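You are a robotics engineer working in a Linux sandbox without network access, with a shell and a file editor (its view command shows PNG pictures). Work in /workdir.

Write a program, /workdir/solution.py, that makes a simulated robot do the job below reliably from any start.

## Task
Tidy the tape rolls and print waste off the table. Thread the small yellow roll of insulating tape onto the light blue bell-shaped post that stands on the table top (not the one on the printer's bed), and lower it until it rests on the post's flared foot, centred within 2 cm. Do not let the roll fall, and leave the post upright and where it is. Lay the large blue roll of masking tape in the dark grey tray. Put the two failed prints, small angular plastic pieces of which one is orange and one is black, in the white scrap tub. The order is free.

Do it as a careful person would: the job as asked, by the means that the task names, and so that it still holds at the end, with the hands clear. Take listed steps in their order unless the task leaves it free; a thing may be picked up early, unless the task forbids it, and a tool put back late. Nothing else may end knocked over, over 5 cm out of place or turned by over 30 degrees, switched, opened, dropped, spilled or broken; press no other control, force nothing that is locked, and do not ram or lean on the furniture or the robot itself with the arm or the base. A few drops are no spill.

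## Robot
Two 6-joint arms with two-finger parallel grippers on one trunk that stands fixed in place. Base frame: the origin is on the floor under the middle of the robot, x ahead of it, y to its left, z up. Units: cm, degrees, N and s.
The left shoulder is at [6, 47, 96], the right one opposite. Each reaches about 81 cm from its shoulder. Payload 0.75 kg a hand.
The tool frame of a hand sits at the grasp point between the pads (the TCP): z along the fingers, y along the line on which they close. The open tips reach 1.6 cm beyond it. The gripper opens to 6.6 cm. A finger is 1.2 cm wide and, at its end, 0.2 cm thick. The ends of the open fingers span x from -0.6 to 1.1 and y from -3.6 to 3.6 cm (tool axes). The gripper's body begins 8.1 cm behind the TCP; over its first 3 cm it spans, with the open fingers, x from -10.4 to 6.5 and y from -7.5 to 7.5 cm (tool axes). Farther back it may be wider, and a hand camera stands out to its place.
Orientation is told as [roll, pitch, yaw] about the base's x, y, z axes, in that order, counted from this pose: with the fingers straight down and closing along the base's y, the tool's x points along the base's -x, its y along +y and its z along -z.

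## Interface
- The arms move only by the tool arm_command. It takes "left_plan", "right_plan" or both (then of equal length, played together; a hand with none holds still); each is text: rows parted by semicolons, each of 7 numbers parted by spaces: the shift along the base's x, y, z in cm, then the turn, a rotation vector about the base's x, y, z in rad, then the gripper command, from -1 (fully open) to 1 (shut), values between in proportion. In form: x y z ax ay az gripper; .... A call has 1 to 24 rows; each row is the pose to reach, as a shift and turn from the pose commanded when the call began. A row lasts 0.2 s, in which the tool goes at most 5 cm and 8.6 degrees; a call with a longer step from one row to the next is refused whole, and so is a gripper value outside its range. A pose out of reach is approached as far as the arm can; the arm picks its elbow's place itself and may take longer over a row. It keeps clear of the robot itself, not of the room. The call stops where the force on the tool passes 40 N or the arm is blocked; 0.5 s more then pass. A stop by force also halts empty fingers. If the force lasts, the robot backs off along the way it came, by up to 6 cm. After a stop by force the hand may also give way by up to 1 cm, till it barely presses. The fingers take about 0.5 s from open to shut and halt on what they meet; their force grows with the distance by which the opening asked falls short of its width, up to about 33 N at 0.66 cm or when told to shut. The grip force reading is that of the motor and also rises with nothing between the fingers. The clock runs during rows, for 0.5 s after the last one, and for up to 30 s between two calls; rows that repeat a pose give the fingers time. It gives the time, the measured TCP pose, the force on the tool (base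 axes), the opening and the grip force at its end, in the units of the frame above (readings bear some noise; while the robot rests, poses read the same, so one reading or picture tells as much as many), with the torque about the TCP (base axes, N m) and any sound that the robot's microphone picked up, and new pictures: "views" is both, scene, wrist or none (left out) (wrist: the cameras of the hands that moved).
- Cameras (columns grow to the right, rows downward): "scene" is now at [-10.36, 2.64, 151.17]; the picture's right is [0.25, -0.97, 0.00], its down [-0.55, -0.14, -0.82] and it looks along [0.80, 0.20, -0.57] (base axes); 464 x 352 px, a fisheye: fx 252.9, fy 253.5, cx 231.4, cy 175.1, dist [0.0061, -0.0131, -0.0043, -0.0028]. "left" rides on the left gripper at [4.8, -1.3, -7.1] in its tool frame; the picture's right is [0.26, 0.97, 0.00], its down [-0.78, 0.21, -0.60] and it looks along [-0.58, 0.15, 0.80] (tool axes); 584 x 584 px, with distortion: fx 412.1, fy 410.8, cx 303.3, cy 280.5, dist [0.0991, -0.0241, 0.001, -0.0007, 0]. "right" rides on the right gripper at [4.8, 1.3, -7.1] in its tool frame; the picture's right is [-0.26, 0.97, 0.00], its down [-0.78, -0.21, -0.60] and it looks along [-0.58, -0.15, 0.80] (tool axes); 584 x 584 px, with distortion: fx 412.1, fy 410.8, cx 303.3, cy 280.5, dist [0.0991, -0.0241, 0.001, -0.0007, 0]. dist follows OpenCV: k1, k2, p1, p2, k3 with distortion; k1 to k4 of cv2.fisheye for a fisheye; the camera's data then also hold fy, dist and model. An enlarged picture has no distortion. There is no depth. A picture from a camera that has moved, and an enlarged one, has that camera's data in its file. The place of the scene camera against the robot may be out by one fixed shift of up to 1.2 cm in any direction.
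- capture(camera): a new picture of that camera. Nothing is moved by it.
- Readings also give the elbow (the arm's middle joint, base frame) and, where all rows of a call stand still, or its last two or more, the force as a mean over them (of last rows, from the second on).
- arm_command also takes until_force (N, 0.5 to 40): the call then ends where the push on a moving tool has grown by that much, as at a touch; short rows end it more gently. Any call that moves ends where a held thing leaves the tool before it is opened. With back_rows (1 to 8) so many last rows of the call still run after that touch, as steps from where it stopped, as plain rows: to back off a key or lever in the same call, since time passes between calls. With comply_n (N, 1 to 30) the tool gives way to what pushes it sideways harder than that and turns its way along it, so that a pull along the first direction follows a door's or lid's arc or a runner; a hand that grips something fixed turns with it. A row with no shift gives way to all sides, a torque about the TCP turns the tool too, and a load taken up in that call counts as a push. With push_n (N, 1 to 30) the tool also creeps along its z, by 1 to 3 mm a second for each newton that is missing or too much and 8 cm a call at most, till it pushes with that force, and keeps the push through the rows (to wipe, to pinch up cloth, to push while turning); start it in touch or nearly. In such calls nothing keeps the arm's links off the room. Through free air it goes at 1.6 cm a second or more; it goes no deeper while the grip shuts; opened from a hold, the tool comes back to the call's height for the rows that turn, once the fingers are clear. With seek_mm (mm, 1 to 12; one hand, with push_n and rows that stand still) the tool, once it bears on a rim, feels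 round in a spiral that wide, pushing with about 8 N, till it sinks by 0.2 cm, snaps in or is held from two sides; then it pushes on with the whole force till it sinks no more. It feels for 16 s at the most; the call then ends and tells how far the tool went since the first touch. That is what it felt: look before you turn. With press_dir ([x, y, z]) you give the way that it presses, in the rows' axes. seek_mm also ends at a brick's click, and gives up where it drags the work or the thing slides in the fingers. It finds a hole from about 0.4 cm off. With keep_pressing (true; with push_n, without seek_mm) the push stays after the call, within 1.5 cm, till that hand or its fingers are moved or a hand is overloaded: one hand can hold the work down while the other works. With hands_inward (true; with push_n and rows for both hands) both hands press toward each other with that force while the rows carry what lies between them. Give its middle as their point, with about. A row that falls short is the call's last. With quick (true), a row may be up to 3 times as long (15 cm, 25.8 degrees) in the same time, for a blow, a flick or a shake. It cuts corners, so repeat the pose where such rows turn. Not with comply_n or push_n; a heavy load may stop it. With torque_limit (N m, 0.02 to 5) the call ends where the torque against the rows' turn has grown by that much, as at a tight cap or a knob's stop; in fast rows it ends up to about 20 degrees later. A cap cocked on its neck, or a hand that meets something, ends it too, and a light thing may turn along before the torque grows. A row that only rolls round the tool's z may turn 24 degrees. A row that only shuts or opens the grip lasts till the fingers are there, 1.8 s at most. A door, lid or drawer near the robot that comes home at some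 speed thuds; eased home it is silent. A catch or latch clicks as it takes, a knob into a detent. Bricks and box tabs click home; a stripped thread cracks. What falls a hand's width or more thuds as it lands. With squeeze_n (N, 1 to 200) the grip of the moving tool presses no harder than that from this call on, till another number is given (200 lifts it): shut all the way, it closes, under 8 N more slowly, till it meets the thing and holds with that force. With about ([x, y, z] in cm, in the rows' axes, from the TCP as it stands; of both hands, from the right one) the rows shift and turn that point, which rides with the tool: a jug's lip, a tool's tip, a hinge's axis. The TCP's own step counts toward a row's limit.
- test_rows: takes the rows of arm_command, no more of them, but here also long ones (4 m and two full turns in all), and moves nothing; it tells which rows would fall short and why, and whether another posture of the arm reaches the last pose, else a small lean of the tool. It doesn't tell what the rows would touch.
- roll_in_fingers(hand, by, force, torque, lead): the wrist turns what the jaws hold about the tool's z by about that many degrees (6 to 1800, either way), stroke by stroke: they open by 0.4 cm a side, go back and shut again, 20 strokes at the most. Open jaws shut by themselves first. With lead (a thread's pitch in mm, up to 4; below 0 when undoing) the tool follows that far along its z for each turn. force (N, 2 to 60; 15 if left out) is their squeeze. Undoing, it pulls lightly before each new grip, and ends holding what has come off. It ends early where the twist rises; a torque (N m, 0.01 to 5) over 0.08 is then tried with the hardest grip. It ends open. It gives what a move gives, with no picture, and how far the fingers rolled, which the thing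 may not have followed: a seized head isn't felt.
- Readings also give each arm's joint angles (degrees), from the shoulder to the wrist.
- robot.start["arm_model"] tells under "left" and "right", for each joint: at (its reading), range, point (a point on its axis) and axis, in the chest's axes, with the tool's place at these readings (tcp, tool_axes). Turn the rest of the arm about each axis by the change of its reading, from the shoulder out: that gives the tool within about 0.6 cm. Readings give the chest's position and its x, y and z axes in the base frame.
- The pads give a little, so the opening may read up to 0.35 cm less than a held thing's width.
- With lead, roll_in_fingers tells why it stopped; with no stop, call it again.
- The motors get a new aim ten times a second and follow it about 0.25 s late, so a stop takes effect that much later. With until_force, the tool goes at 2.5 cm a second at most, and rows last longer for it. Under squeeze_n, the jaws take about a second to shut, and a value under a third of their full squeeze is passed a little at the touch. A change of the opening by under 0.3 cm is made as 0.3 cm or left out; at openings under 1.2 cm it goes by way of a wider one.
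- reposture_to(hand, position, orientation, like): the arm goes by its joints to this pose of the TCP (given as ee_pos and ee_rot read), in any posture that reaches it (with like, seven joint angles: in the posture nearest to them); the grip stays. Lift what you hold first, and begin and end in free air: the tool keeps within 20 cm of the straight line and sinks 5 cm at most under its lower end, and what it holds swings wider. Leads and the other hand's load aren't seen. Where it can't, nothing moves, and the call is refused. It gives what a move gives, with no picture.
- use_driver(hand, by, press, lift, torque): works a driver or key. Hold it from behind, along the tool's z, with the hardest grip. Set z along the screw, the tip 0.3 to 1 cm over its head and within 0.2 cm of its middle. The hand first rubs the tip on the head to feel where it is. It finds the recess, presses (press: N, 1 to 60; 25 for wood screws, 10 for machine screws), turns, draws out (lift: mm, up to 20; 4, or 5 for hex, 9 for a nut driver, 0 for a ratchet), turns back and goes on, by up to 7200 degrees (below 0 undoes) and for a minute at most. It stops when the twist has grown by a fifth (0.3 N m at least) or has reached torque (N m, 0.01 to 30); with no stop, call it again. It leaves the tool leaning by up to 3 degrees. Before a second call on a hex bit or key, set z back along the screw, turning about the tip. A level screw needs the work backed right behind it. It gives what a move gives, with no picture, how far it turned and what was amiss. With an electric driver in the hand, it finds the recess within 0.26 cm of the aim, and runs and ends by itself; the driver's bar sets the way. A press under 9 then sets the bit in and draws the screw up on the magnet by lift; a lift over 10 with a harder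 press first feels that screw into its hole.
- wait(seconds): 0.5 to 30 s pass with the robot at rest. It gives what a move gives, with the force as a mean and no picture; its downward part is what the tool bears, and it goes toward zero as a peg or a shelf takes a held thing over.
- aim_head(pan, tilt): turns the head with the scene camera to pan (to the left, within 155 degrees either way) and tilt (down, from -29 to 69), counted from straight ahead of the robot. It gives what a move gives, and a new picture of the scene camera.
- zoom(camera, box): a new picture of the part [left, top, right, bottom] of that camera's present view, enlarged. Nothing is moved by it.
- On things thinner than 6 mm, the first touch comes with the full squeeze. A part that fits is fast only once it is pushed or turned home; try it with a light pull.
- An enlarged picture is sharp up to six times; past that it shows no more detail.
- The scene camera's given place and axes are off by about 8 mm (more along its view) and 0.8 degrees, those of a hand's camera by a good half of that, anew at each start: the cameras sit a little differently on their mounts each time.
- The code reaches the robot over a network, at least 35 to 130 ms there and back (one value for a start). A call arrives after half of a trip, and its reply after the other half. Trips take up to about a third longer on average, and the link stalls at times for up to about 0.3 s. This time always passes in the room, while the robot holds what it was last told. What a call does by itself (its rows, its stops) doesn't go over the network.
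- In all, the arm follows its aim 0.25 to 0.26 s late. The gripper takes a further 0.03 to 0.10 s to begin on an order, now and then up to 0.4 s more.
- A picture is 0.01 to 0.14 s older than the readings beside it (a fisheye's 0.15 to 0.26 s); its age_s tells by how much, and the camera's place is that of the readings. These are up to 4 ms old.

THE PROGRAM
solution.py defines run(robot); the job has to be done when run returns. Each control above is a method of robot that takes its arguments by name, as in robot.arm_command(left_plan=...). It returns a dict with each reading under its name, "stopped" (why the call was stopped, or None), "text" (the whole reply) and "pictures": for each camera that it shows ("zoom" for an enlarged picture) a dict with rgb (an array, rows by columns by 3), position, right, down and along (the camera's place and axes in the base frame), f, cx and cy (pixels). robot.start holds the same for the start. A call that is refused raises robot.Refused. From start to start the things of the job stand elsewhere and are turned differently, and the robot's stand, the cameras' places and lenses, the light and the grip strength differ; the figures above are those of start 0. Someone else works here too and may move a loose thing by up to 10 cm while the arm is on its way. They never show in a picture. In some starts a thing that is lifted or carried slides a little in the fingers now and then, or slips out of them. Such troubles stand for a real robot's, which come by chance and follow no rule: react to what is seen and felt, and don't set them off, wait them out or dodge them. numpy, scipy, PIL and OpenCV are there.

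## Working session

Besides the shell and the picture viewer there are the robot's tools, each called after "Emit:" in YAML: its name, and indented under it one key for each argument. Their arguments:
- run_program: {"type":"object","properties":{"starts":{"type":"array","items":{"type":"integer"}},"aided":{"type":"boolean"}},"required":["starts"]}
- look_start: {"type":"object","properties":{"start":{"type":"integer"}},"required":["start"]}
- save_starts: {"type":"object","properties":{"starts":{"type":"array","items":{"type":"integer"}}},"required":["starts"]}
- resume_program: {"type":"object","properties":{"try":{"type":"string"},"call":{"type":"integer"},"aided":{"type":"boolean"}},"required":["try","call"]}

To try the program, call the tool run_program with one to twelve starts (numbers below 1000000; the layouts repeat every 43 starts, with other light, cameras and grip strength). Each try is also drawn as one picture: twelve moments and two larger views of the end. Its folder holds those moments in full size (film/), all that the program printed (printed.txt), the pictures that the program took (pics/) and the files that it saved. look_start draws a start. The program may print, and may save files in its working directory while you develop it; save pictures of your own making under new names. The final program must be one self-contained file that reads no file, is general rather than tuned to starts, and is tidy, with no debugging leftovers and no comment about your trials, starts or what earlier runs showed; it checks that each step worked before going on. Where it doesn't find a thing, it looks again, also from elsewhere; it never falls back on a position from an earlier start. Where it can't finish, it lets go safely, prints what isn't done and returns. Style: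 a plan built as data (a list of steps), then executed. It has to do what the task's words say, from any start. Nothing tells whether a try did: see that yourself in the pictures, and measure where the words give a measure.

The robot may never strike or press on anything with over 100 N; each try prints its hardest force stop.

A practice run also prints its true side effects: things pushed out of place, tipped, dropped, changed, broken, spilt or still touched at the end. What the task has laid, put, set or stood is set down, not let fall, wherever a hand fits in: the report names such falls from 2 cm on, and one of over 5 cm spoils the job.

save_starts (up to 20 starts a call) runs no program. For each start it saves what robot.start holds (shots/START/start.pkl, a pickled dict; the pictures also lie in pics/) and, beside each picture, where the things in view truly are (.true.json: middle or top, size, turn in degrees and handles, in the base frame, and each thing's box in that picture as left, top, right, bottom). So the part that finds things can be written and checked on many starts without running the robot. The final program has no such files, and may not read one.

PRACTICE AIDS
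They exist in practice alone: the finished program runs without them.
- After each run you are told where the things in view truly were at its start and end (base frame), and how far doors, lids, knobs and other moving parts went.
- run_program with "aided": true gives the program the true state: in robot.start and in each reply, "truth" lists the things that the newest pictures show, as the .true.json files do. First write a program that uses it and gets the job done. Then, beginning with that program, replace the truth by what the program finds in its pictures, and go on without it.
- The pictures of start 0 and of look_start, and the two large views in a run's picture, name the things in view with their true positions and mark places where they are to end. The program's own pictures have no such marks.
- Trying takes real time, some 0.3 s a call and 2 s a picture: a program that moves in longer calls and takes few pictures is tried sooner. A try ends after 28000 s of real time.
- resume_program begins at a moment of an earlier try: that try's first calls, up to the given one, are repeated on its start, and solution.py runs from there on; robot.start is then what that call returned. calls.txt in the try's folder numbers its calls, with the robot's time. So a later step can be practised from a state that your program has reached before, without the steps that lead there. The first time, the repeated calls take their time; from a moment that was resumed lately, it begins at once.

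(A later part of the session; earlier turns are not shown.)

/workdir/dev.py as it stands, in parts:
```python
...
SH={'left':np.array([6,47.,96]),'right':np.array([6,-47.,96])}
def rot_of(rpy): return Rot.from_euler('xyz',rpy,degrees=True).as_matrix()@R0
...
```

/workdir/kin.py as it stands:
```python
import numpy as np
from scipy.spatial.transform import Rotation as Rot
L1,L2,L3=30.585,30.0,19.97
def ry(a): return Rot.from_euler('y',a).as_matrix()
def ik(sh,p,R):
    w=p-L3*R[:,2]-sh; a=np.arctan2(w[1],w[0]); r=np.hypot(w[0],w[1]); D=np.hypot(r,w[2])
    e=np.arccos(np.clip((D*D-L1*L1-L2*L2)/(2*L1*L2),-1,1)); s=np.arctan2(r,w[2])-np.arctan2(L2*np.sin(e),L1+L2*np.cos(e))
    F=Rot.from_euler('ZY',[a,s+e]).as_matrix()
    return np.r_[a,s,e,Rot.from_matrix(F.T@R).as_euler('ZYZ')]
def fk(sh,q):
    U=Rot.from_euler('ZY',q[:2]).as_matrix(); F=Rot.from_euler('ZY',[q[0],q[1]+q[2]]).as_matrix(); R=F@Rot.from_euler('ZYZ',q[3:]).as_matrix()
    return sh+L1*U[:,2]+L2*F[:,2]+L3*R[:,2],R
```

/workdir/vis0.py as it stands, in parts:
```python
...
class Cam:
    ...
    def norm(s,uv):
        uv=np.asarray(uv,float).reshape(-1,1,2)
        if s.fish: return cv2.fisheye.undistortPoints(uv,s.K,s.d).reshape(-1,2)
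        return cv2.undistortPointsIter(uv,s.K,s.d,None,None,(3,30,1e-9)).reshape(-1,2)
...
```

View /workdir/v/a.png

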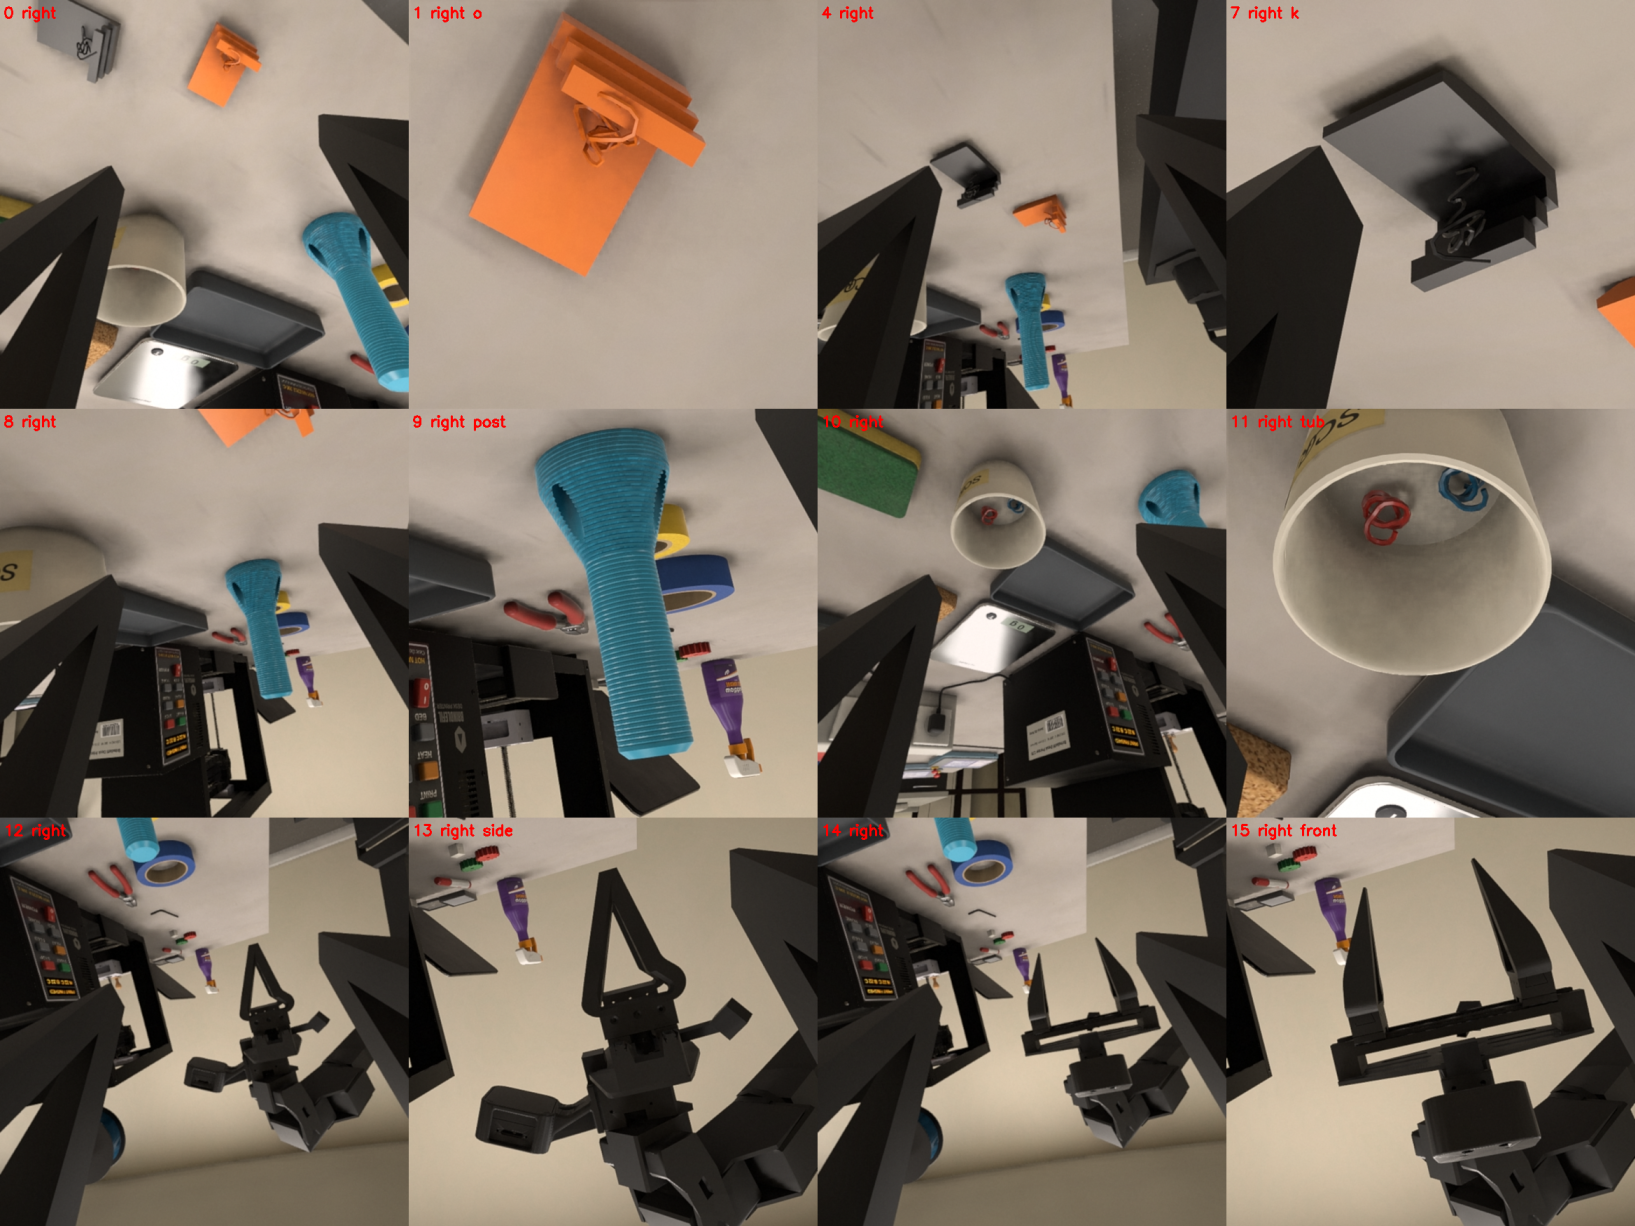

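View /workdir/v/b.png

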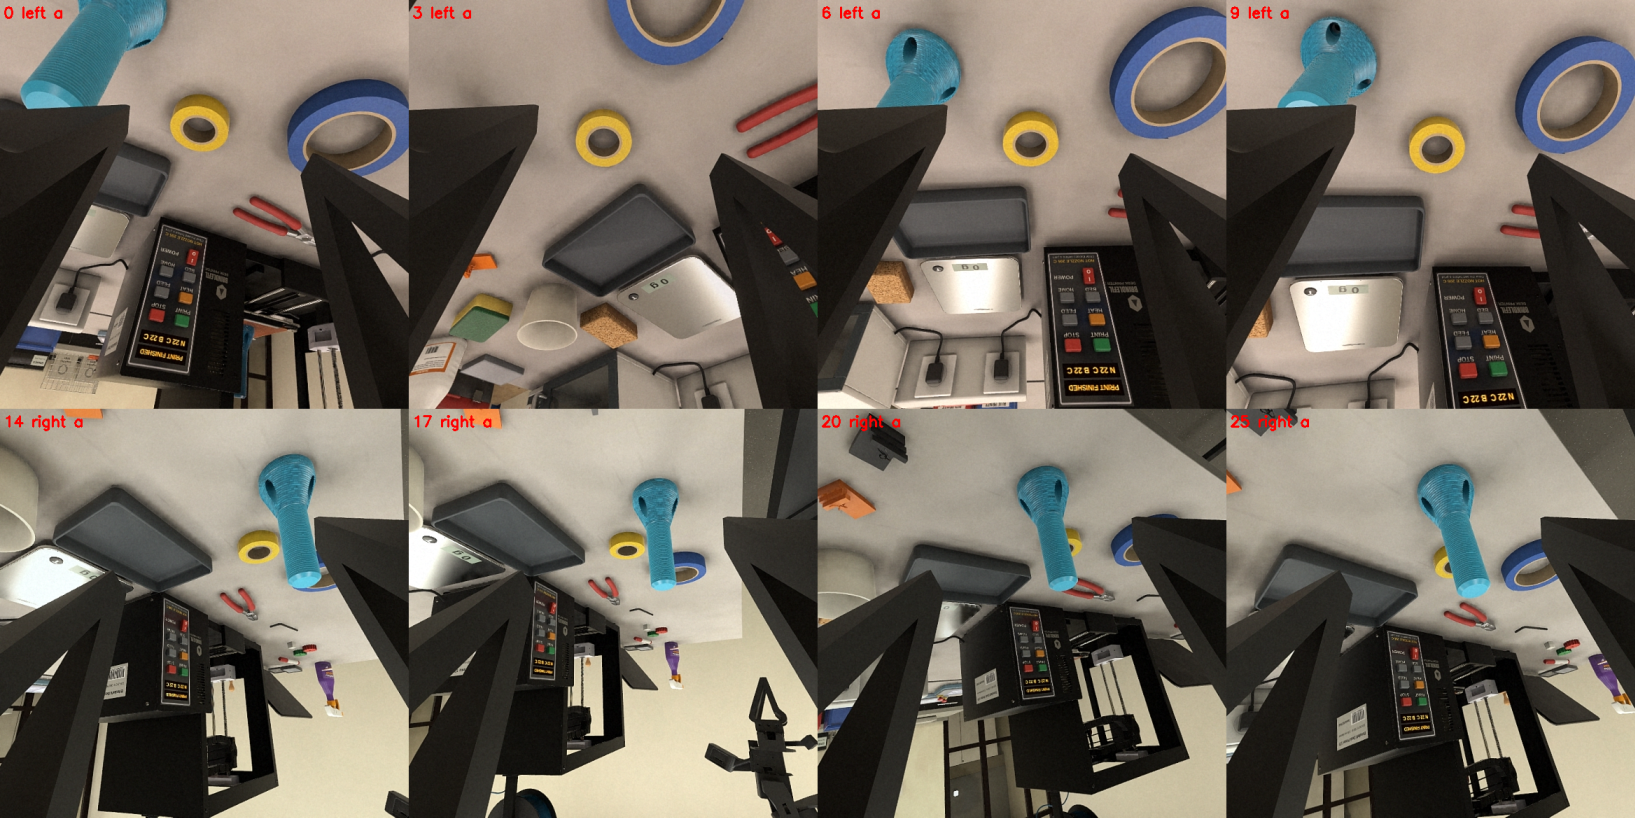

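```bash
cd /workdir; df -h . | tail -1; free -g | head -2; python -c "
import pickle,numpy as np
d=pickle.load(open('shots/0/start.pkl','rb'))
m=d['arm_model']['left']
print(type(m), m.keys() if hasattr(m,'keys') else '')
for j in m['joints']: print(j)
print({k:v for k,v in d['pictures']['left'].items() if k!='rgb'})
print([k for k in d])
import collections
print(collections.Counter(tuple(pickle.load(open(f'shots/{s}/start.pkl','rb'))['chest position']) for s in range(43)).most_common(50))
"; awk '/^[0-9]/{print}' tab.txt | cut -c1-90 | sed -n '6,43p'
```

```text
/dev/vda        252G  1.8G   80G   3% /
               total        used        free      shared  buff/cache   available
Mem:               3           0           3           0           0           3
<class 'dict'> dict_keys(['at', 'range', 'point', 'axis', 'slides', 'tcp', 'tool_axes'])
5 [-3.9, 38.3] [30.03, 46.97, 115.84] [30.61, -28.58, 115.72] [-10.4  -0.7 150.5]
6 [36.4, 29.4] [29.97, 19.02, 115.62] [30.03, -47.04, 115.84] [-11.8   6.5 152.2]
7 [30.5, 31.7] [31.55, 27.52, 115.65] [30.05, -47.03, 115.81] [-11.3   5.5 151.7]
8 [-18.1, 60.2] [30.05, 47.01, 115.81] [28.62, -20.91, 115.73] [-13.3  -2.4 147. ]
9 [-4.5, 35.0] [29.58, 19.62, 118.31] [30.05, -47.0, 115.83] [-10.1  -0.8 151.1]
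10 [-1.6, 55.4] [29.63, 19.49, 115.72] [30.04, -47.03, 115.8] [-12.3  -0.2 147.7]
11 [8.2, 64.7] [26.52, 11.91, 115.7] [26.14, -12.54, 115.71] [-13.7   1.  146.4]
12 [33.1, 45.6] [28.26, 21.39, 115.68] [30.05, -46.97, 115.84] [-12.6   5.3 149.2]
13 [29.8, 65.6] [30.75, 17.72, 115.67] [27.94, -8.05, 115.67] [-14.7   3.4 146.3]
14 [-13.2, 51.1] [30.01, 47.0, 115.77] [27.64, -22.24, 115.76] [-11.9  -2.1 148.3]
15 [1.1, 60.4] [30.72, 28.43, 115.8] [30.06, -47.01, 115.81] [-13.    0.2 147. ]
16 [19.9, 23.5] [30.6, 17.92, 115.61] [30.05, -46.99, 115.85] [-10.1   3.8 153.3]
17 [1.6, 60.6] [30.05, 46.98, 115.82] [29.48, -19.67, 115.75] [-13.    0.2 146.9]
18 [-4.0, 63.5] [27.4, 9.78, 115.6] [30.75, -17.52, 115.72] [-13.5  -0.5 146.5]
19 [24.4, 29.0] [25.74, 13.41, 115.69] [27.64, -8.94, 115.59] [-10.6   4.6 152.2]
20 [30.2, 43.9] [30.33, 18.37, 115.72] [27.9, -8.13, 115.64] [-12.2   5.  149.5]
21 [21.1, 49.9] [29.72, 19.33, 115.66] [30.05, -46.98, 115.83] [-12.2   3.3 148.5]
22 [-16.1, 26.5] [30.06, 47.0, 117.61] [29.66, -19.38, 118.08] [-10.   -3.1 152.7]
23 [21.6, 28.3] [27.4, 9.6, 115.5] [25.64, -13.55, 115.58] [-10.4   4.1 152.4]
24 [-0.6, 42.7] [27.2, 10.04, 115.53] [30.91, -17.39, 115.66] [-1.070e+01 -1.000e-01  1.49
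25 [35.8, 61.3] [29.29, 19.92, 115.72] [28.06, -7.63, 115.57] [-14.5   4.4 146.8]
26 [9.5, 64.1] [32.69, 30.49, 115.69] [30.07, -47.07, 115.79] [-13.6   1.2 146.5]
27 [7.1, 27.8] [27.41, 9.71, 115.55] [26.83, -11.05, 115.54] [ -9.7   1.4 152.5]
28 [14.7, 39.5] [25.86, 13.29, 115.62] [26.56, -11.6, 115.57] [-10.8   2.6 150.3]
29 [0.0, 41.7] [27.63, 9.1, 115.46] [25.55, -13.8, 115.61] [-10.6   0.  149.9]
30 [-7.9, 33.3] [27.91, 8.04, 115.68] [28.4, -21.27, 115.74] [-10.   -1.5 151.4]
31 [15.3, 41.3] [26.98, 23.04, 115.77] [30.05, -47.03, 115.87] [-11.    2.7 150. ]
32 [14.1, 65.7] [27.32, 9.83, 115.66] [25.38, -13.91, 115.79] [-14.    1.7 146.3]
33 [4.1, 35.7] [30.09, 46.96, 115.79] [30.39, -28.86, 115.72] [-10.1   0.8 151. ]
34 [-5.3, 45.0] [27.19, 10.18, 115.69] [30.6, -17.86, 118.29] [-11.   -0.9 149.3]
35 [17.8, 32.9] [30.02, 47.05, 115.84] [28.54, -21.09, 115.75] [-10.4   3.3 151.5]
36 [-2.7, 57.8] [30.06, 47.01, 115.84] [27.16, -22.82, 115.68] [-12.6  -0.4 147.3]
37 [11.1, 46.0] [30.04, 47.06, 117.96] [30.53, -18.02, 118.28] [-11.3   1.9 149.1]
38 [13.4, 41.5] [29.99, 47.02, 115.8] [28.0, -21.74, 115.71] [-10.9   2.4 149.9]
39 [4.9, 57.4] [27.85, 21.99, 115.81] [30.07, -47.0, 115.77] [-12.6   0.7 147.4]
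40 [-19.9, 62.1] [30.05, 47.02, 115.78] [30.88, -28.29, 115.79] [-13.7  -2.5 146.7]
41 [-15.2, 37.2] [26.73, 11.41, 115.69] [25.34, -14.19, 118.18] [-10.6  -2.8 150.7]
42 [-3.3, 32.4] [30.29, 18.49, 115.66] [27.91, -8.2, 115.62] [ -9.9  -0.6 151.6]Traceback (most recent call last):
  File "<string>", line 6, in <module>
    for j in m['joints']: print(j)
             ~^^^^^^^^^^
KeyError: 'joints'
```

```bash
cd /workdir; python -c "
import pickle,numpy as np
from kin import *
from dev import *
np.set_printoptions(precision=2,suppress=True)
d=pickle.load(open('shots/0/start.pkl','rb'))
m=d['arm_model']['left']
for k in m: print(k,np.round(m[k],2).tolist())
print({k:v for k,v in d['pictures']['left'].items() if k!='rgb'})
print([k for k in d])
import collections
print(collections.Counter(tuple(pickle.load(open(f'shots/{s}/start.pkl','rb'))['chest position']) for s in range(43)).most_common(5))
for h in ('left','right'): print(np.degrees(ik(SH[h],np.array(d[h+'_ee_pos']),rot_of(d[h+'_ee_rot']))),d[h+'_joint angles'])
"; cat runs/009_start27/printed.txt | tail -5; ls runs/007_start1/pics | head -5
```

```text
at [49.92, 9.82, 0.0, 58.45, 0.12, 112.45, 49.81]
range [[-175.0, 175.0], [-104.0, 70.0], [0.0, 0.0], [2.0, 178.0], [-175.0, 175.0], [-105.0, 126.0], [-175.0, 175.0]]
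point [[6.0, 47.0, -4.8], [6.0, 47.0, 0.0], [6.0, 47.0, 0.0], [13.07, 38.6, 28.55], [25.03, 24.38, 35.95], [31.01, 17.27, 39.65], [30.91, 17.36, 29.18]]
axis [[0.0, 0.0, -1.0], [0.77, 0.64, 0.0], [0.0, 0.0, 0.0], [0.77, 0.64, 0.0], [-0.6, 0.71, -0.37], [0.77, 0.64, -0.0], [0.01, -0.01, 1.0]]
000_left.json
000_left.png
000_right.json
000_right.png
000_scene.jsonTraceback (most recent call last):
  File "<string>", line 8, in <module>
    for k in m: print(k,np.round(m[k],2).tolist())
                        ~~~~~~~~^^^^^^^^
    return _wrapfunc(a, 'round', decimals=decimals, out=out)
    return _wrapit(obj, method, *args, **kwds)
    result = getattr(arr, method)(*args, **kwds)
numpy._core._exceptions._UFuncOutputCastingError: Cannot cast ufunc 'multiply' output from dtype('float64') to dtype('bool') with casting rule 'same_kind'
```

```bash
cd /workdir; python -c "
import pickle,numpy as np
from kin import *
from dev import *
np.set_printoptions(precision=2,suppress=True)
d=pickle.load(open('shots/0/start.pkl','rb'))
print({k:v for k,v in d['pictures']['left'].items() if k!='rgb'})
print([k for k in d])
import collections
print(collections.Counter(tuple(pickle.load(open(f'shots/{s}/start.pkl','rb'))['chest position']) for s in range(43)).most_common(5))
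for h in ('left','right'): print(np.degrees(ik(SH[h],np.array(d[h+'_ee_pos']),rot_of(d[h+'_ee_rot']))),d[h+'_joint angles'])
"
```

```text
{'position': array([ 26.05,  16.13, 122.83]), 'right': array([-0.26,  0.97,  0.01]), 'down': array([0.78, 0.2 , 0.59]), 'along': array([ 0.57,  0.16, -0.81]), 'f': 412.1, 'cx': 303.3, 'cy': 280.5, 'fy': 410.8, 'dist': array([ 0.1 , -0.02,  0.  , -0.  ,  0.  ]), 'model': 'radial', 'age_s': 0.113}
['stopped', 'text', 't', 'left_ee_pos', 'left_ee_rot', 'left_wrist_force', 'left_ft_torque', 'left_grip_width', 'left_gripper_force', 'left_joint angles', 'left_elbow', 'right_ee_pos', 'right_ee_rot', 'right_wrist_force', 'right_ft_torque', 'right_grip_width', 'right_gripper_force', 'right_joint angles', 'right_elbow', 'chest position', 'chest axes', 'head pan, tilt', 'pictures', 'arm_model']
[((-0.0, -0.01, 96.0), 4), ((-0.0, -0.01, 95.99), 3), ((0.0, -0.0, 96.0), 3), ((0.0, -0.0, 95.99), 3), ((-0.01, 0.0, 96.0), 2)]
[-49.94  21.05  47.21  -0.06 112.45 -49.86] [49.9, 9.8, 0.0, 58.5, 0.1, 112.5, 49.8]
[  0.05  -7.97  79.49   0.   108.88   0.15] [0.0, -19.2, 0.0, 90.7, 0.0, 108.9, 0.1]
```

```bash
mkdir -p /workdir/src; cd /workdir; cat > src/10_head.py <<'EOF'
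"""Tidy two rolls of tape and two failed prints off the table.

The arms' readings and the cameras' mounts are off by centimetres and degrees, so the program calibrates
them as it works: it fits the known shapes to their outlines in each picture and solves all these sightings
together for the joints' offsets, the mounts and the poses of the things. Grasps, views and seats are
chosen by a search over reach and clearance.

Units are cm and degrees. A pose is a 4 x 4 matrix; most helpers take stacks of them.
"""
import itertools
from collections import namedtuple
from dataclasses import dataclass, field

import cv2
import numpy as np
from scipy import ndimage
from scipy.optimize import differential_evolution
from scipy.spatial.transform import Rotation


class Trouble(Exception):
    """A step did not go as planned."""


# ------------------------------------------------------------------------------------------------ poses

def shift(x=0.0, y=0.0, z=0.0):
    offset = np.stack(np.broadcast_arrays(x, y, z), -1)
    pose = np.tile(np.eye(4), offset.shape[:-1] + (1, 1))
    pose[..., :3, 3] = offset
    return pose


def turn(axis, degrees):
    i, j = {'x': (1, 2), 'y': (2, 0), 'z': (0, 1)}[axis]
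    angle = np.radians(degrees)
    pose = np.tile(np.eye(4), np.shape(angle) + (1, 1))
    pose[..., i, i] = pose[..., j, j] = np.cos(angle)
    pose[..., j, i] = np.sin(angle)
    pose[..., i, j] = -np.sin(angle)
    return pose


def pointing(heading, tilt):
    """The tool with its fingers `tilt` off the vertical toward `heading`, closing along a level line."""
    return turn('z', heading) @ turn('y', 180 - tilt)


def inverse(pose):
    return np.linalg.inv(pose)


def place_of(pose):
    return pose[..., :3, 3]


def transform(pose, points):
    return points @ np.swapaxes(pose[..., :3, :3], -1, -2) + pose[..., None, :3, 3]


def nudge(pose, change):
    """The pose shifted by change[:3] and turned about its own origin by the rotation vector change[3:]."""
    change = np.asarray(change, float)
    spin = Rotation.from_rotvec(np.radians(change[..., 3:]).reshape(-1, 3)).as_matrix()
    axes = spin.reshape(change.shape[:-1] + (3, 3)) @ pose[..., :3, :3]
    nudged = shift(*np.moveaxis(place_of(pose) + change[..., :3], -1, 0))
    nudged[..., :3, :3] = axes
    return nudged


def gap(pose, start):
    """The change that nudges `start` to `pose`."""
    spin = pose[..., :3, :3] @ np.swapaxes(start[..., :3, :3], -1, -2)
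    vector = Rotation.from_matrix(spin.reshape(-1, 3, 3)).as_rotvec(degrees=True)
    return np.concatenate([place_of(pose) - place_of(start), vector.reshape(spin.shape[:-1])], -1)


def length(vectors):
    return np.linalg.norm(vectors, axis=-1)


def between(start, end, stride, twist):
    """Poses from just after `start` to `end`, at most `stride` cm and `twist` degrees apart."""
    change = gap(end, start)
    count = int(np.ceil(max(length(change[:3]) / stride, length(change[3:]) / twist, 1)))
    return nudge(start, np.arange(1, count + 1)[:, None] / count * change)


def heading_of(vector):
    return np.degrees(np.arctan2(vector[..., 1], vector[..., 0]))

EOF
cat > src/20_arm.py <<'EOF'

# ------------------------------------------------------------------------------------------------- arms

SIDES = {'left': 1, 'right': -1}
UPPER_ARM, FOREARM, HAND = 30.585, 30.0, 19.97
JOINT_LOW = np.array([-170, -88, 14, -120, 8, -170])
JOINT_HIGH = np.array([170, 80, 150, 120, 123, 170])
OPEN = 6.6


def arm_frames(shoulder, joints):
    """The poses of the elbow, the wrist and the tool."""
    swing, lift, bend, twist, pitch, roll = np.moveaxis(joints, -1, 0)
    elbow = shift(*np.moveaxis(shoulder, -1, 0)) @ turn('z', swing) @ turn('y', lift) @ shift(z=UPPER_ARM)
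    wrist = elbow @ turn('y', bend) @ shift(z=FOREARM)
    return elbow, wrist, wrist @ turn('z', twist) @ turn('y', pitch) @ turn('z', roll) @ shift(z=HAND)


def solve_joints(shoulder, tool):
    """The joint angles for a tool pose, elbow up. Out of reach the elbow's angle is below zero."""
    wrist = place_of(tool) - HAND * tool[..., :3, 2] - shoulder
    cosine = (length(wrist) ** 2 - UPPER_ARM ** 2 - FOREARM ** 2) / (2 * UPPER_ARM * FOREARM)
    bend = np.arccos(np.clip(cosine, -1, 1))
    lift = (np.arctan2(length(wrist[..., :2]), wrist[..., 2])
            - np.arctan2(FOREARM * np.sin(bend), UPPER_ARM + FOREARM * np.cos(bend)))
    swing, lift, bend = heading_of(wrist), np.degrees(lift), np.degrees(bend)
    hand = turn('y', -lift - bend) @ turn('z', -swing) @ tool
    return np.stack([swing, lift, bend - 100 * np.maximum(cosine - 1, 0), heading_of(hand[..., :3, 2]),
                     np.degrees(np.arccos(np.clip(hand[..., 2, 2], -1, 1))),
                     heading_of(hand[..., 2, :2] * [-1, 1])], -1)


class Friction:
    """Learns by how much each joint's command has to lead the angle at which the joint is to rest.

    The lead is a constant, a dead band on the side of the last motion, and a sag that grows with the lever.
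    """

    def __init__(self):
        band, sag = np.array([0.18, 1.0, 0.4, 0.13, 0.22, 0.2]), np.array([0, -1.5, -0.3, 0, 0, 0])
        self.terms = np.c_[np.zeros(6), band, sag]
        self.doubt = np.array([np.diag([0.2, 0.3 * b, 0.05 - 0.3 * s]) ** 2 for b, s in zip(band, sag)])
        self.drift = (0.1 * band) ** 2

    @staticmethod
    def causes(joints, sense):
        lever = (np.sin(np.radians(joints[1])) + np.sin(np.radians(joints[1] + joints[2]))) / 1.7
        return np.c_[np.ones(6), sense, np.full(6, lever)]

    def lead(self, joints, sense):
        return (self.terms * self.causes(joints, sense)).sum(1)

    def learn(self, joints, sense, lead, driven):
        for j, cause in enumerate(self.causes(joints, sense)):
            if driven[j]:
                self.doubt[j, 0, 0] += self.drift[j]
                gain = self.doubt[j] @ cause / (cause @ self.doubt[j] @ cause + 0.5 * self.drift[j])
                self.terms[j] += gain * (lead[j] - cause @ self.terms[j])
                self.doubt[j] -= np.outer(gain, cause @ self.doubt[j])


class Arm:
    """Drives one arm to joint angles as they are read."""

    def __init__(self, robot, side):
        self.robot, self.side = robot, side
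        self.shoulder = np.array([6.0, 47.0 * SIDES[side], 96.0])
        self.home = solve_joints(self.shoulder, shift(30, self.shoulder[1], 118) @ pointing(0, 0))
        self.friction = Friction()
        self.sense = np.zeros(6)
        self.opening = OPEN
        self.read(robot.start)
        self.aim = None

    def read(self, reply):
        roll, pitch, yaw = reply[f'{self.side}_ee_rot']
        self.reading = (shift(*reply[f'{self.side}_ee_pos']) @ turn('z', yaw) @ turn('y', pitch)
                        @ turn('x', roll) @ pointing(0, 0))
        self.joints = solve_joints(self.shoulder, self.reading)
        self.width = reply[f'{self.side}_grip_width']

    def tool(self, joints):
        return arm_frames(self.shoulder, joints)[2]

    def reset(self, joints):
        """Goes to `joints` by an absolute command. Rows count from the last command, which is then known."""
        self.aim = self.tool(joints)
        orientation = Rotation.from_matrix((self.aim @ pointing(0, 0))[:3, :3]).as_euler('xyz', degrees=True)
        self.read(self.robot.reposture_to(hand=self.side, position=place_of(self.aim).tolist(),
                                          orientation=orientation.tolist()))

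    def follow(self, path, rest=3, **options):
        """Runs through the joint angles of `path`, then rests for some rows."""
        rows, resting, driven = [self.aim], self.joints, np.zeros(6, bool)
        for joints in path:
            moving = np.abs(joints - resting) > 0.04
            self.sense = np.where(moving, np.sign(joints - resting), self.sense)
            resting, driven = np.where(moving, joints, resting), driven | moving
            command = joints + self.friction.lead(joints, self.sense)
            rows.extend(between(rows[-1], self.tool(command), 4.5, 8))
        self.play(rows[1:] + rows[-1:] * rest, **options)
        self.friction.learn(self.joints, self.sense, command - self.joints, driven)

    def grip(self, opening, **options):
        self.opening = min(opening, OPEN)
        self.play([self.aim] * 5, **options)

    def play(self, poses, **options):
        for first in range(0, len(poses), 24):
            chunk = np.array(poses[first:first + 24])
            rows = gap(chunk, self.aim)
            rows = np.c_[rows[:, :3], np.radians(rows[:, 3:]), np.full(len(rows), 1 - 2 * self.opening / OPEN)]
            plan = ';'.join(' '.join(f'{value:.5f}' for value in row) for row in rows)
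            reply = self.robot.arm_command(**{f'{self.side}_plan': plan}, views='none', **options)
            self.read(reply)
            self.aim = chunk[-1]
            if reply['stopped']:
                self.aim = self.reading
                raise Trouble(f"the {self.side} arm was stopped: {reply['stopped']}")

EOF
cat > rec.py <<'EOF'
"""dev only: recording proxy and replay"""
import pickle, cv2, numpy as np, copy
def pack(r):
    if not isinstance(r,dict): return r
    r=dict(r)
    if r.get('pictures'):
        r['pictures']={k:dict(p,rgb=cv2.imencode('.png',p['rgb'],[cv2.IMWRITE_PNG_COMPRESSION,1])[1].tobytes()) for k,p in r['pictures'].items()}
    return r
def unpack(r):
    if not isinstance(r,dict): return r
    r=dict(r)
    if r.get('pictures'):
        r['pictures']={k:dict(p,rgb=cv2.imdecode(np.frombuffer(p['rgb'],np.uint8),1)) for k,p in r['pictures'].items()}
    return r
class Rec:
    def __init__(s,robot):
        s._r=robot; s.start=robot.start; s.Refused=robot.Refused; s.f=open('rec.pkl','wb'); s.n=0; s._put('start',{},robot.start)
    def _put(s,name,kw,r): pickle.dump((name,kw,pack(r)),s.f); s.f.flush()
    def __getattr__(s,name):
        def call(**kw):
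            try: r=getattr(s._r,name)(**kw)
            except s._r.Refused as e: s._put(name,kw,'REFUSED '+str(e)); raise
            s.n+=1; s._put(name,kw,r); return r
        return call
def load(run):
    out=[]
    with open(f'{run}/rec.pkl','rb') as f:
        while True:
            try: out.append(pickle.load(f))
            except EOFError: return out
class End(BaseException): pass
class Replay:
    class Refused(Exception): pass
    def __init__(s,run): s.L=load(run); s.start=unpack(s.L[0][2]); s.n=0
    def __getattr__(s,name):
        def call(**kw):
            s.n+=1
            if s.n>=len(s.L) or s.L[s.n][0]!=name: raise End(f'call {s.n}: {name}')
            r=s.L[s.n][2]
            if isinstance(r,str): raise s.Refused(r)
            return unpack(r)
        return call
EOF
cat > build.sh <<'EOF'
#!/bin/sh
cd /workdir; cat src/*.py > sol.py
EOF
chmod +x build.sh; ./build.sh
cat > solution.py <<'EOF'
import sys; sys.path.insert(0,'/workdir')
from sol import *
from rec import Rec
import pickle
def run(robot):
    truth0=robot.start.get('truth'); robot=Rec(robot); arms={s:Arm(robot,s) for s in SIDES}; log=[]
    for a in arms.values(): a.reset(a.home); log.append(('reset',a.side,a.joints-a.home))
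    robot.aim_head(pan=0,tilt=45); T={}
    for x in (30,152,274):
        r=robot.zoom(camera='scene',box=[x,100,x+160,260])
        for t in r['truth']: T.setdefault(t['name'],[]).append(np.array(t['centre']))
    def go(a,q,tag):
        n=int(max(np.abs(q-a.joints).max()/4,1))+1
        a.follow([a.joints+(q-a.joints)*f for f in np.arange(1,n+1)/n]); log.append((tag,a.side,a.joints-q,gap(a.reading,a.tool(q)),a.friction.terms.copy()))
    rng=np.random.default_rng(1)
    def look(a,p,tilt,dist):
        for k in range(30):
            P=shift(*p)@pointing(heading_of(p-a.shoulder),tilt+k)@turn('y',-20)@shift(z=-dist)@turn('y',20)@shift(-4.8,0,7.1)
            P[2,3]=max(P[2,3],110); q=solve_joints(a.shoulder,P)
            if (q>JOINT_LOW+5).all() and (q<JOINT_HIGH).all(): break
            if q[2]<20: dist+=.5
        else: return
        go(a,q,'far'); go(a,q,'again'); go(a,q,'again2'); robot.capture(camera=a.side)
        for k in range(3):
            q=solve_joints(a.shoulder,nudge(a.reading,np.r_[rng.normal(0,.3,3),rng.normal(0,.3,3)])); go(a,q,'small'); go(a,q,'small2')
    a=arms['right']
    look(a,np.mean(T['failed print'],0),5,28); look(a,T['scrap tub'][0],15,27); go(a,a.home,'home')
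    a=arms['left']
    look(a,T['finished parts tray'][0],15,30); go(a,a.home,'home')
    pickle.dump(log,open('log.pkl','wb'))
EOF
python -c "
from sol import *
sh=np.array([6,47,96.]);q=np.array([[10,20,60,15,80,-30.],[-50,60,30,-40,50,100]]);print(solve_joints(sh,arm_frames(sh,q)[2]))
print(solve_joints(sh,shift(30,47,118)@pointing(0,0)))"
```

```text
[[ 10.  20.  60.  15.  80. -30.]
 [-50.  60.  30. -40.  50. 100.]]
[  0.          -6.88108534  74.12284983   0.         112.7582355
   0.        ]
```

Emit:
run_program:
  starts: [2]
  aided: true

```text
start 2: the program ran to its end; ended at 59 s after 38 calls; force stops 0; side effects: none; picture: runs/010_start2/film.png
truly, at the start (base frame, cm): insulating tape middle [35.5, 27.0, 90.9], turned 13.0 degrees; light blue printed post middle [40.0, 4.5, 96.9], turned -90.0 degrees; masking tape middle [40.0, 42.5, 91.2], turned -111.0 degrees; finished parts tray middle [62.3, 14.6, 91.4], turned 91.0 degrees; failed print middle [35.6, -7.0, 91.3], turned -59.0 degrees; scrap tub middle [63.0, -2.0, 93.5], turned -90.0 degrees; failed print middle [48.6, -2.4, 91.3], turned 13.0 degrees; bed cleaner spray trigger middle [60.5, -31.7, 108.0], turned to -0.0 degrees (shut 0.0, open 20.0); bed cleaner spray middle [62.0, -29.0, 101.2], turned 60.0 degrees; stop key middle [70.4, 30.7, 106.1], slid to -0.0 (shut 0.0, open 0.3); feed key middle [70.4, 30.7, 103.0], slid to -0.0 (shut 0.0, open 0.3); print key middle [70.4, 34.3, 106.1], slid to -0.0 (shut 0.0, open 0.3); home key middle [70.4, 30.7, 99.9], slid to -0.0 (shut 0.0, open 0.3)
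truly, at the end (base frame, cm): insulating tape middle [35.5, 27.0, 90.9], turned 13.0 degrees; light blue printed post middle [40.0, 4.5, 96.9], turned -90.0 degrees; masking tape middle [40.0, 42.5, 91.2], turned -111.0 degrees; finished parts tray middle [62.3, 14.6, 91.4], turned 91.0 degrees; failed print middle [35.6, -7.0, 91.3], turned -59.0 degrees; scrap tub middle [63.0, -2.0, 93.5], turned -90.0 degrees; failed print middle [48.6, -2.4, 91.3], turned 13.0 degrees; bed cleaner spray trigger middle [60.5, -31.7, 108.0], turned to -0.0 degrees (shut 0.0, open 20.0); bed cleaner spray middle [62.0, -29.0, 101.2], turned 60.0 degrees; pliers middle [62.3, 46.0, 90.8], turned 82.0 degrees
truly, parts that move: bed cleaner spray trigger turns from 0 (shut) to 20 (open) degrees: -0 at the start, -0 to -0 on the way, -0 at the end; stop key slides from 0 (shut) to 3 (open) mm: -0 at the start, -0 to -0 on the way, -0 at the end; feed key slides from 0 (shut) to 3 (open) mm: -0 at the start, -0 to -0 on the way, -0 at the end; print key slides from 0 (shut) to 3 (open) mm: -0 at the start, -0 to -0 on the way, -0 at the end; home key slides from 0 (shut) to 3 (open) mm: -0 at the start, -0 to -0 on the way, -0 at the end; heat key slides from 0 (shut) to 3 (open) mm: -0 at the start, -0 to -0 on the way, -0 at the end; bench scale tare button slides from 0 (shut) to 2 (open) mm: -0 at the start, -0 to -0 on the way, -0 at the end; filament dryer door turns from 0 (shut) to 110 (open) degrees: 0 at the start, 0 to 0 on the way, 0 at the end
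```

```bash
cd /workdir; cat > a1.py <<'EOF'
import pickle,sys,numpy as np
from rec import *
np.set_printoptions(precision=2,suppress=True,linewidth=200)
L=pickle.load(open(sys.argv[1]+'/log.pkl','rb'))
for l in L: print(l[0].ljust(7),l[1][0],l[2],l[3][:3] if len(l)>3 else '')
print(L[-1][4].T)
R=load(sys.argv[1]); print(R[1][2]['text'][:600])
for n,kw,r in R:
    if n=='zoom': print({k:v for k,v in r['pictures']['zoom'].items() if k!='rgb'})
EOF
python a1.py runs/010_start2
```

```text
reset   l [-0.29  1.36 -0.14 -0.11 -0.32 -0.33] 
reset   r [-0.12 -0.32  1.12 -0.   -0.6  -0.22] 
far     r [-0.06 -0.27  0.29  0.09 -0.43  0.19] [0.04 0.01 0.09]
again   r [ 0.21  0.09 -0.31 -0.08  0.32 -0.28] [-0.14  0.07  0.08]
again2  r [-0.07  0.05  0.6   0.   -0.04 -0.05] [-0.   -0.1  -0.35]
small   r [-0.09  0.21 -0.24  0.16  0.26 -0.01] [ 0.02 -0.02 -0.06]
small2  r [-0.02  0.17 -0.08  0.05  0.13  0.03] [ 0.01  0.   -0.11]
small   r [-0.02 -0.27  0.36  0.15 -0.33 -0.02] [-0.03  0.02  0.05]
small2  r [ 0.02 -0.03 -0.11  0.14  0.1   0.03] [-0.07  0.03  0.08]
small   r [ 0.09  0.04 -0.1  -0.12 -0.01 -0.14] [-0.01  0.05  0.01]
small2  r [-0.1  -0.01 -0.14 -0.13  0.18 -0.03] [ 0.07 -0.11  0.07]
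far     r [ 0.04  0.05  0.07 -0.15  0.18  0.12] [-0.03 -0.04 -0.12]
again   r [-0.04  0.06 -0.02  0.14  0.16  0.13] [-0.03 -0.01 -0.07]
again2  r [-0.01 -0.1   0.1  -0.08 -0.4   0.17] [0.09 0.03 0.1 ]
small   r [ 0.09  0.51 -1.07 -0.02  0.81 -0.17] [-0.06  0.07  0.05]
small2  r [-0.07  0.26 -0.14  0.18  0.42  0.04] [-0.04 -0.03 -0.23]
small   r [ 0.13 -0.17  0.35 -0.29 -0.1   0.13] [-0.07 -0.01 -0.04]
small2  r [ 0.08 -0.2   0.28 -0.16 -0.31  0.07] [-0.01  0.02  0.06]
small   r [-0.12 -0.3   0.48  0.32 -0.24 -0.21] [-0.06 -0.05  0.03]
small2  r [-0.01  0.27 -0.52  0.08  0.08 -0.08] [0.08 0.08 0.05]
home    r [ 0.08 -0.78  0.57 -0.22 -0.69  0.39] [-0.14 -0.04  0.05]
far     l [-0.04  0.04 -0.13  0.09  0.29  0.05] [-0.07  0.03  0.01]
again   l [ 0.04  0.41 -0.12 -0.08  0.11 -0.09] [ 0.07 -0.03 -0.33]
again2  l [ 0.14  0.39  0.35 -0.08 -0.34 -0.09] [ 0.19  0.01 -0.54]
small   l [-0.    0.08 -0.44  0.1  -0.04 -0.04] [ 0.09 -0.02  0.18]
small2  l [-0.04 -0.09  0.3  -0.15 -0.11  0.07] [-0.07 -0.07 -0.08]
small   l [ 0.   -0.75  0.97 -0.   -0.44 -0.05] [-0.14  0.08  0.2 ]
small2  l [-0.1  -0.02  0.18  0.25  0.12  0.17] [-0.07  0.02 -0.09]
small   l [-0.04  0.46 -0.61  0.29  0.38 -0.15] [ 0.08  0.02 -0.13]
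small2  l [ 0.14  0.45 -0.82 -0.14  0.2  -0.14] [0.17 0.   0.01]
home    l [ 0.   -1.02  0.65 -0.22 -0.13  0.02] [-0.44 -0.07  0.11]
[[-0.05  1.06 -0.68  0.25 -0.17  0.15]
 [ 0.16  1.28  0.45  0.11  0.49  0.14]
 [ 0.   -2.52  0.45 -0.27 -0.1   0.01]]
t: 1.8
left_ee_pos: [30.65, 46.84, 117.49]
left_ee_rot: [-0.1, 0.9, 0.0]
left_wrist_force: [13.0, -0.5, 10.3]
left_ft_torque: [-0.1, -0.42, 0.0]
left_grip_width: 6.59
left_gripper_force: 0.0
left_joint angles: [0.3, -16.7, 0.0, 85.1, 0.1, 112.5, 0.3]
left_elbow: [3.09, 46.98, 126.4]
right_ee_pos: [30.05, -47.06, 115.9]
right_ee_rot: [0.0, 0.3, 0.1]
right_wrist_force: [-0.2, 0.6, -2.4]
right_ft_torque: [-0.09, -0.3, -0.07]
right_grip_width: 6.59
right_gripper_force: 0.0
right_joint angles: [-0.1, -19.3, 0.0, 90.7, 0.0, 108.9, -0.2]
right_elbow: [1.69, -46.99, 126.3]
chest position: [-0.01, 0.0,
{'position': array([-10.98,   0.02, 149.31]), 'right': array([ 0., -1.,  0.]), 'down': array([-0.71, -0.  , -0.71]), 'along': array([ 0.71,  0.  , -0.71]), 'f': 501.7, 'cx': 546.6, 'cy': 217.1, 'age_s': 0.194}
{'position': array([-10.98,   0.02, 149.31]), 'right': array([ 0., -1.,  0.]), 'down': array([-0.71, -0.  , -0.71]), 'along': array([ 0.71,  0.  , -0.71]), 'f': 681.5, 'cx': 230.0, 'cy': 216.7, 'age_s': 0.197}
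{'position': array([-10.98,   0.02, 149.31]), 'right': array([ 0., -1.,  0.]), 'down': array([-0.71, -0.  , -0.71]), 'along': array([ 0.71,  0.  , -0.71]), 'f': 498.6, 'cx': -85.1, 'cy': 217.3, 'age_s': 0.201}
```

```bash
cd /workdir; cat > a2.py <<'EOF'
import pickle,sys,numpy as np
from rec import *
from sol import *
np.set_printoptions(precision=2,suppress=True,linewidth=200)
def series(run):
    R=load(run); rb=Replay(run); A={s:Arm(rb,s) for s in SIDES}; out=[]
    for n,kw,r in R[1:]:
        if n=='reposture_to':
            a=A[kw['hand']]; ro=kw['orientation']; a.aim=shift(*kw['position'])@turn('z',ro[2])@turn('y',ro[1])@turn('x',ro[0])@pointing(0,0); a.read(r)
        if n=='arm_command':
            s='left' if 'left_plan' in kw else 'right'; a=A[s]; rows=np.array([[float(x) for x in w.split()] for w in kw[s+'_plan'].split(';')])
            c0=solve_joints(a.shoulder,a.aim); q0=a.joints
            a.aim=nudge(a.aim,np.r_[rows[-1,:3],np.degrees(rows[-1,3:6])]); a.read(r); c=solve_joints(a.shoulder,a.aim)
            out.append((s,c0,q0,c,a.joints,len(rows)))
    return out
if __name__=='__main__':
  for s,c0,q0,c,q,n in series(sys.argv[1]): print(s[0],n,'elb %.0f'%q[2],'dc',c-c0,'dq',q-q0,'lead',c-q)
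EOF
python a2.py runs/010_start2 | sed 's/  */ /g'
```

```text
r 16 elb 32 dc [ 49.7 45.35 -43.33 0. -8.31 0.2 ] dq [ 49.58 45.79 -43.48 0.09 -7.91 0.41] lead [ 0.24 -0.12 -0.97 -0.09 0.21 0.01]
r 5 elb 31 dc [ 0.06 0.26 -0.29 -0.13 0.79 -0.56] dq [ 0.27 0.35 -0.6 -0.17 0.75 -0.47] lead [ 0.02 -0.21 -0.65 -0.05 0.24 -0.07]
r 5 elb 32 dc [-0.52 -2.19 1.12 0.33 -0.37 0.38] dq [-0.29 -0.04 0.91 0.08 -0.37 0.23] lead [-0.21 -2.36 -0.44 0.2 0.24 0.07]
r 5 elb 29 dc [ 0.41 3.74 -3.24 -0.3 1.82 -0.05] dq [ 0.03 1.8 -3.16 0.11 2.06 -0.04] lead [ 0.17 -0.41 -0.52 -0.21 -0. 0.07]
r 5 elb 29 dc [ 0.07 -2.24 0.41 -0.13 -0.15 -0. ] dq [ 0.07 -0.04 0.16 -0.11 -0.13 0.03] lead [ 0.17 -2.62 -0.27 -0.23 -0.02 0.04]
r 5 elb 29 dc [ 0.24 2.34 -0.77 0.41 0.28 0.14] dq [ 0.23 -0.09 -0.15 0.21 -0.05 0.09] lead [ 0.18 -0.19 -0.89 -0.03 0.32 0.08]
r 5 elb 28 dc [ 0.01 0.21 -0.29 -0.4 0.26 0.01] dq [ 0.04 0.24 -0.47 -0. 0.44 0.04] lead [ 0.15 -0.22 -0.7 -0.42 0.14 0.05]
r 5 elb 30 dc [ 0.14 -3.21 2.31 0.46 -1.15 0.26] dq [ 0.21 -0.96 1.9 -0.01 -1.15 0.1 ] lead [ 0.09 -2.47 -0.3 0.04 0.13 0.22]
r 5 elb 30 dc [-0.4 -0.03 0.08 0.1 0.01 0.1 ] dq [-0.19 -0.05 -0.04 -0.01 0.19 0.11] lead [-0.13 -2.45 -0.18 0.15 -0.05 0.21]
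r 8 elb 22 dc [-11.56 6.77 -8.61 -0.57 -17.31 -0.43] dq [-11.51 4.64 -8.13 -0.34 -17.31 -0.17] lead [-0.18 -0.32 -0.66 -0.08 -0.05 -0.05]
r 5 elb 22 dc [-0.03 -2.24 -0.06 0.43 -0.13 -0.1 ] dq [-0.08 0.01 -0.09 0.29 -0.02 0.01] lead [-0.13 -2.57 -0.63 0.06 -0.16 -0.17]
r 5 elb 22 dc [ 0.3 -0.04 0.01 -0.4 -0.12 -0.1 ] dq [ 0.03 -0.16 0.11 -0.22 -0.55 0.03] lead [ 0.14 -2.45 -0.73 -0.12 0.28 -0.3 ]
r 5 elb 22 dc [-0.02 -0.45 1.12 0.56 0.09 -0.18] dq [ 0.07 0.08 -0.43 0.28 0.95 -0.39] lead [ 0.05 -2.98 0.82 0.16 -0.58 -0.09]
r 5 elb 23 dc [-0.31 -0.37 0.83 0.01 -0.54 0.32] dq [-0.16 -0.25 0.93 0.2 -0.39 0.21] lead [-0.1 -3.1 0.72 -0.03 -0.73 0.02]
r 5 elb 30 dc [ 0.36 -3.72 6.66 -0.16 -2.65 -0.02] dq [ 0.21 -3.98 7.04 -0.35 -2.85 0.11] lead [ 0.05 -2.84 0.34 0.16 -0.53 -0.11]
r 5 elb 30 dc [-0.37 2.34 -0.82 0.47 0.03 -0.18] dq [-0.06 -0.03 -0.06 0.12 -0.21 -0.06] lead [-0.27 -0.47 -0.41 0.5 -0.29 -0.23]
r 5 elb 29 dc [-1.03 0.57 -0.69 1.03 -0.15 -0.94] dq [-1.16 0.32 -0.28 1.39 -0.31 -1.17] lead [-0.13 -0.22 -0.82 0.14 -0.12 -0. ]
r 5 elb 28 dc [ 0.36 0.22 -0.35 -0.5 0.15 0.34] dq [ 0.1 0.58 -1. -0.24 0.32 0.12] lead [ 0.12 -0.57 -0.17 -0.11 -0.29 0.21]
r 16 elb 75 dc [-37.58 -49.4 46.34 -1.28 27.17 1. ] dq [-37.22 -48.65 46.29 -1.55 26.45 1.41] lead [-0.24 -1.32 -0.12 0.15 0.43 -0.2 ]
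l 17 elb 22 dc [-30.1 51.18 -52.95 0.13 -14.57 0.2 ] dq [-29.68 50.29 -52.25 0.21 -13.73 0.38] lead [-0.14 -0.47 -0.56 0.04 -0.51 0.15]
l 5 elb 22 dc [ 0.4 -0.04 0.88 -0.35 -0.29 -0.44] dq [ 0.08 0.37 0.01 -0.17 -0.18 -0.14] lead [ 0.18 -0.88 0.32 -0.14 -0.62 -0.15]
l 5 elb 22 dc [-0.04 -1.98 0.12 0.26 -0.08 0.4 ] dq [ 0.1 -0.02 0.47 0. -0.45 0. ] lead [ 0.05 -2.84 -0.04 0.12 -0.25 0.25]
l 5 elb 22 dc [-0.83 2.45 -0.93 0.31 -0.26 -0.7 ] dq [-0.65 0.18 -0.67 0.42 -0.21 -0.37] lead [-0.14 -0.58 -0.29 0.01 -0.31 -0.07]
l 5 elb 22 dc [ 0. -2.36 0.94 -0.28 0.03 0.37] dq [-0.04 -0.17 0.74 -0.25 -0.08 0.12] lead [-0.09 -2.78 -0.09 -0.03 -0.21 0.18]
l 5 elb 22 dc [-0.33 2.81 -1.38 0.18 0.8 -0.41] dq [-0.28 -0.18 0.01 0.05 -0.03 -0.17] lead [-0.14 0.22 -1.47 0.1 0.62 -0.06]
l 5 elb 21 dc [-0. 0.59 -0.76 0. 0.43 0.34] dq [-0.11 0.72 -0.79 0.25 0.56 0.22] lead [-0.03 0.08 -1.45 -0.14 0.49 0.05]
l 5 elb 20 dc [ 0.73 0.39 -0.87 -0.39 0.62 0.53] dq [ 0.47 0.85 -1.53 -0.19 0.97 0.34] lead [ 0.22 -0.39 -0.79 -0.34 0.14 0.25]
l 5 elb 20 dc [ 0.03 -2.8 1.17 -0.22 -1.14 0.11] dq [ 0.18 -0.01 -0.21 -0.43 -0.18 0.01] lead [ 0.07 -3.18 0.59 -0.13 -0.82 0.35]
l 17 elb 75 dc [ 30.25 -52.46 54.31 0.4 14.63 -0.37] dq [ 30.21 -54.43 55.01 0.01 13.52 -0.03] lead [ 0.11 -1.21 -0.1 0.26 0.29 0.02]
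```

```bash
cd /workdir; python - <<'EOF'
s=open('solution.py').read()
s=s.replace("""    for x in (30,152,274):
        r=robot.zoom(camera='scene',box=[x,100,x+160,260])""","""    for box in ([48,112,178,242],[159,108,304,253],[286,112,416,242]):
        r=robot.zoom(camera='scene',box=box)""")
s=s.replace("""go(a,q,'far'); go(a,q,'again'); go(a,q,'again2'); robot.capture(camera=a.side)
        for k in range(3):
            q=solve_joints(a.shoulder,nudge(a.reading,np.r_[rng.normal(0,.3,3),rng.normal(0,.3,3)])); go(a,q,'small'); go(a,q,'small2')""","""go(a,q,'far'); robot.capture(camera=a.side)""")
s=s.replace("look(a,np.mean(T['failed print'],0),5,28);","look(a,np.mean(T['failed print'],0),5,28); look(a,T['failed print'][0],10,24);")
s=s.replace("look(a,T['finished parts tray'][0],15,30);","look(a,T['masking tape'][0],10,28); look(a,T['finished parts tray'][0],15,30);")
open('solution.py','w').write(s)
EOF
```

```text
(no output)
```

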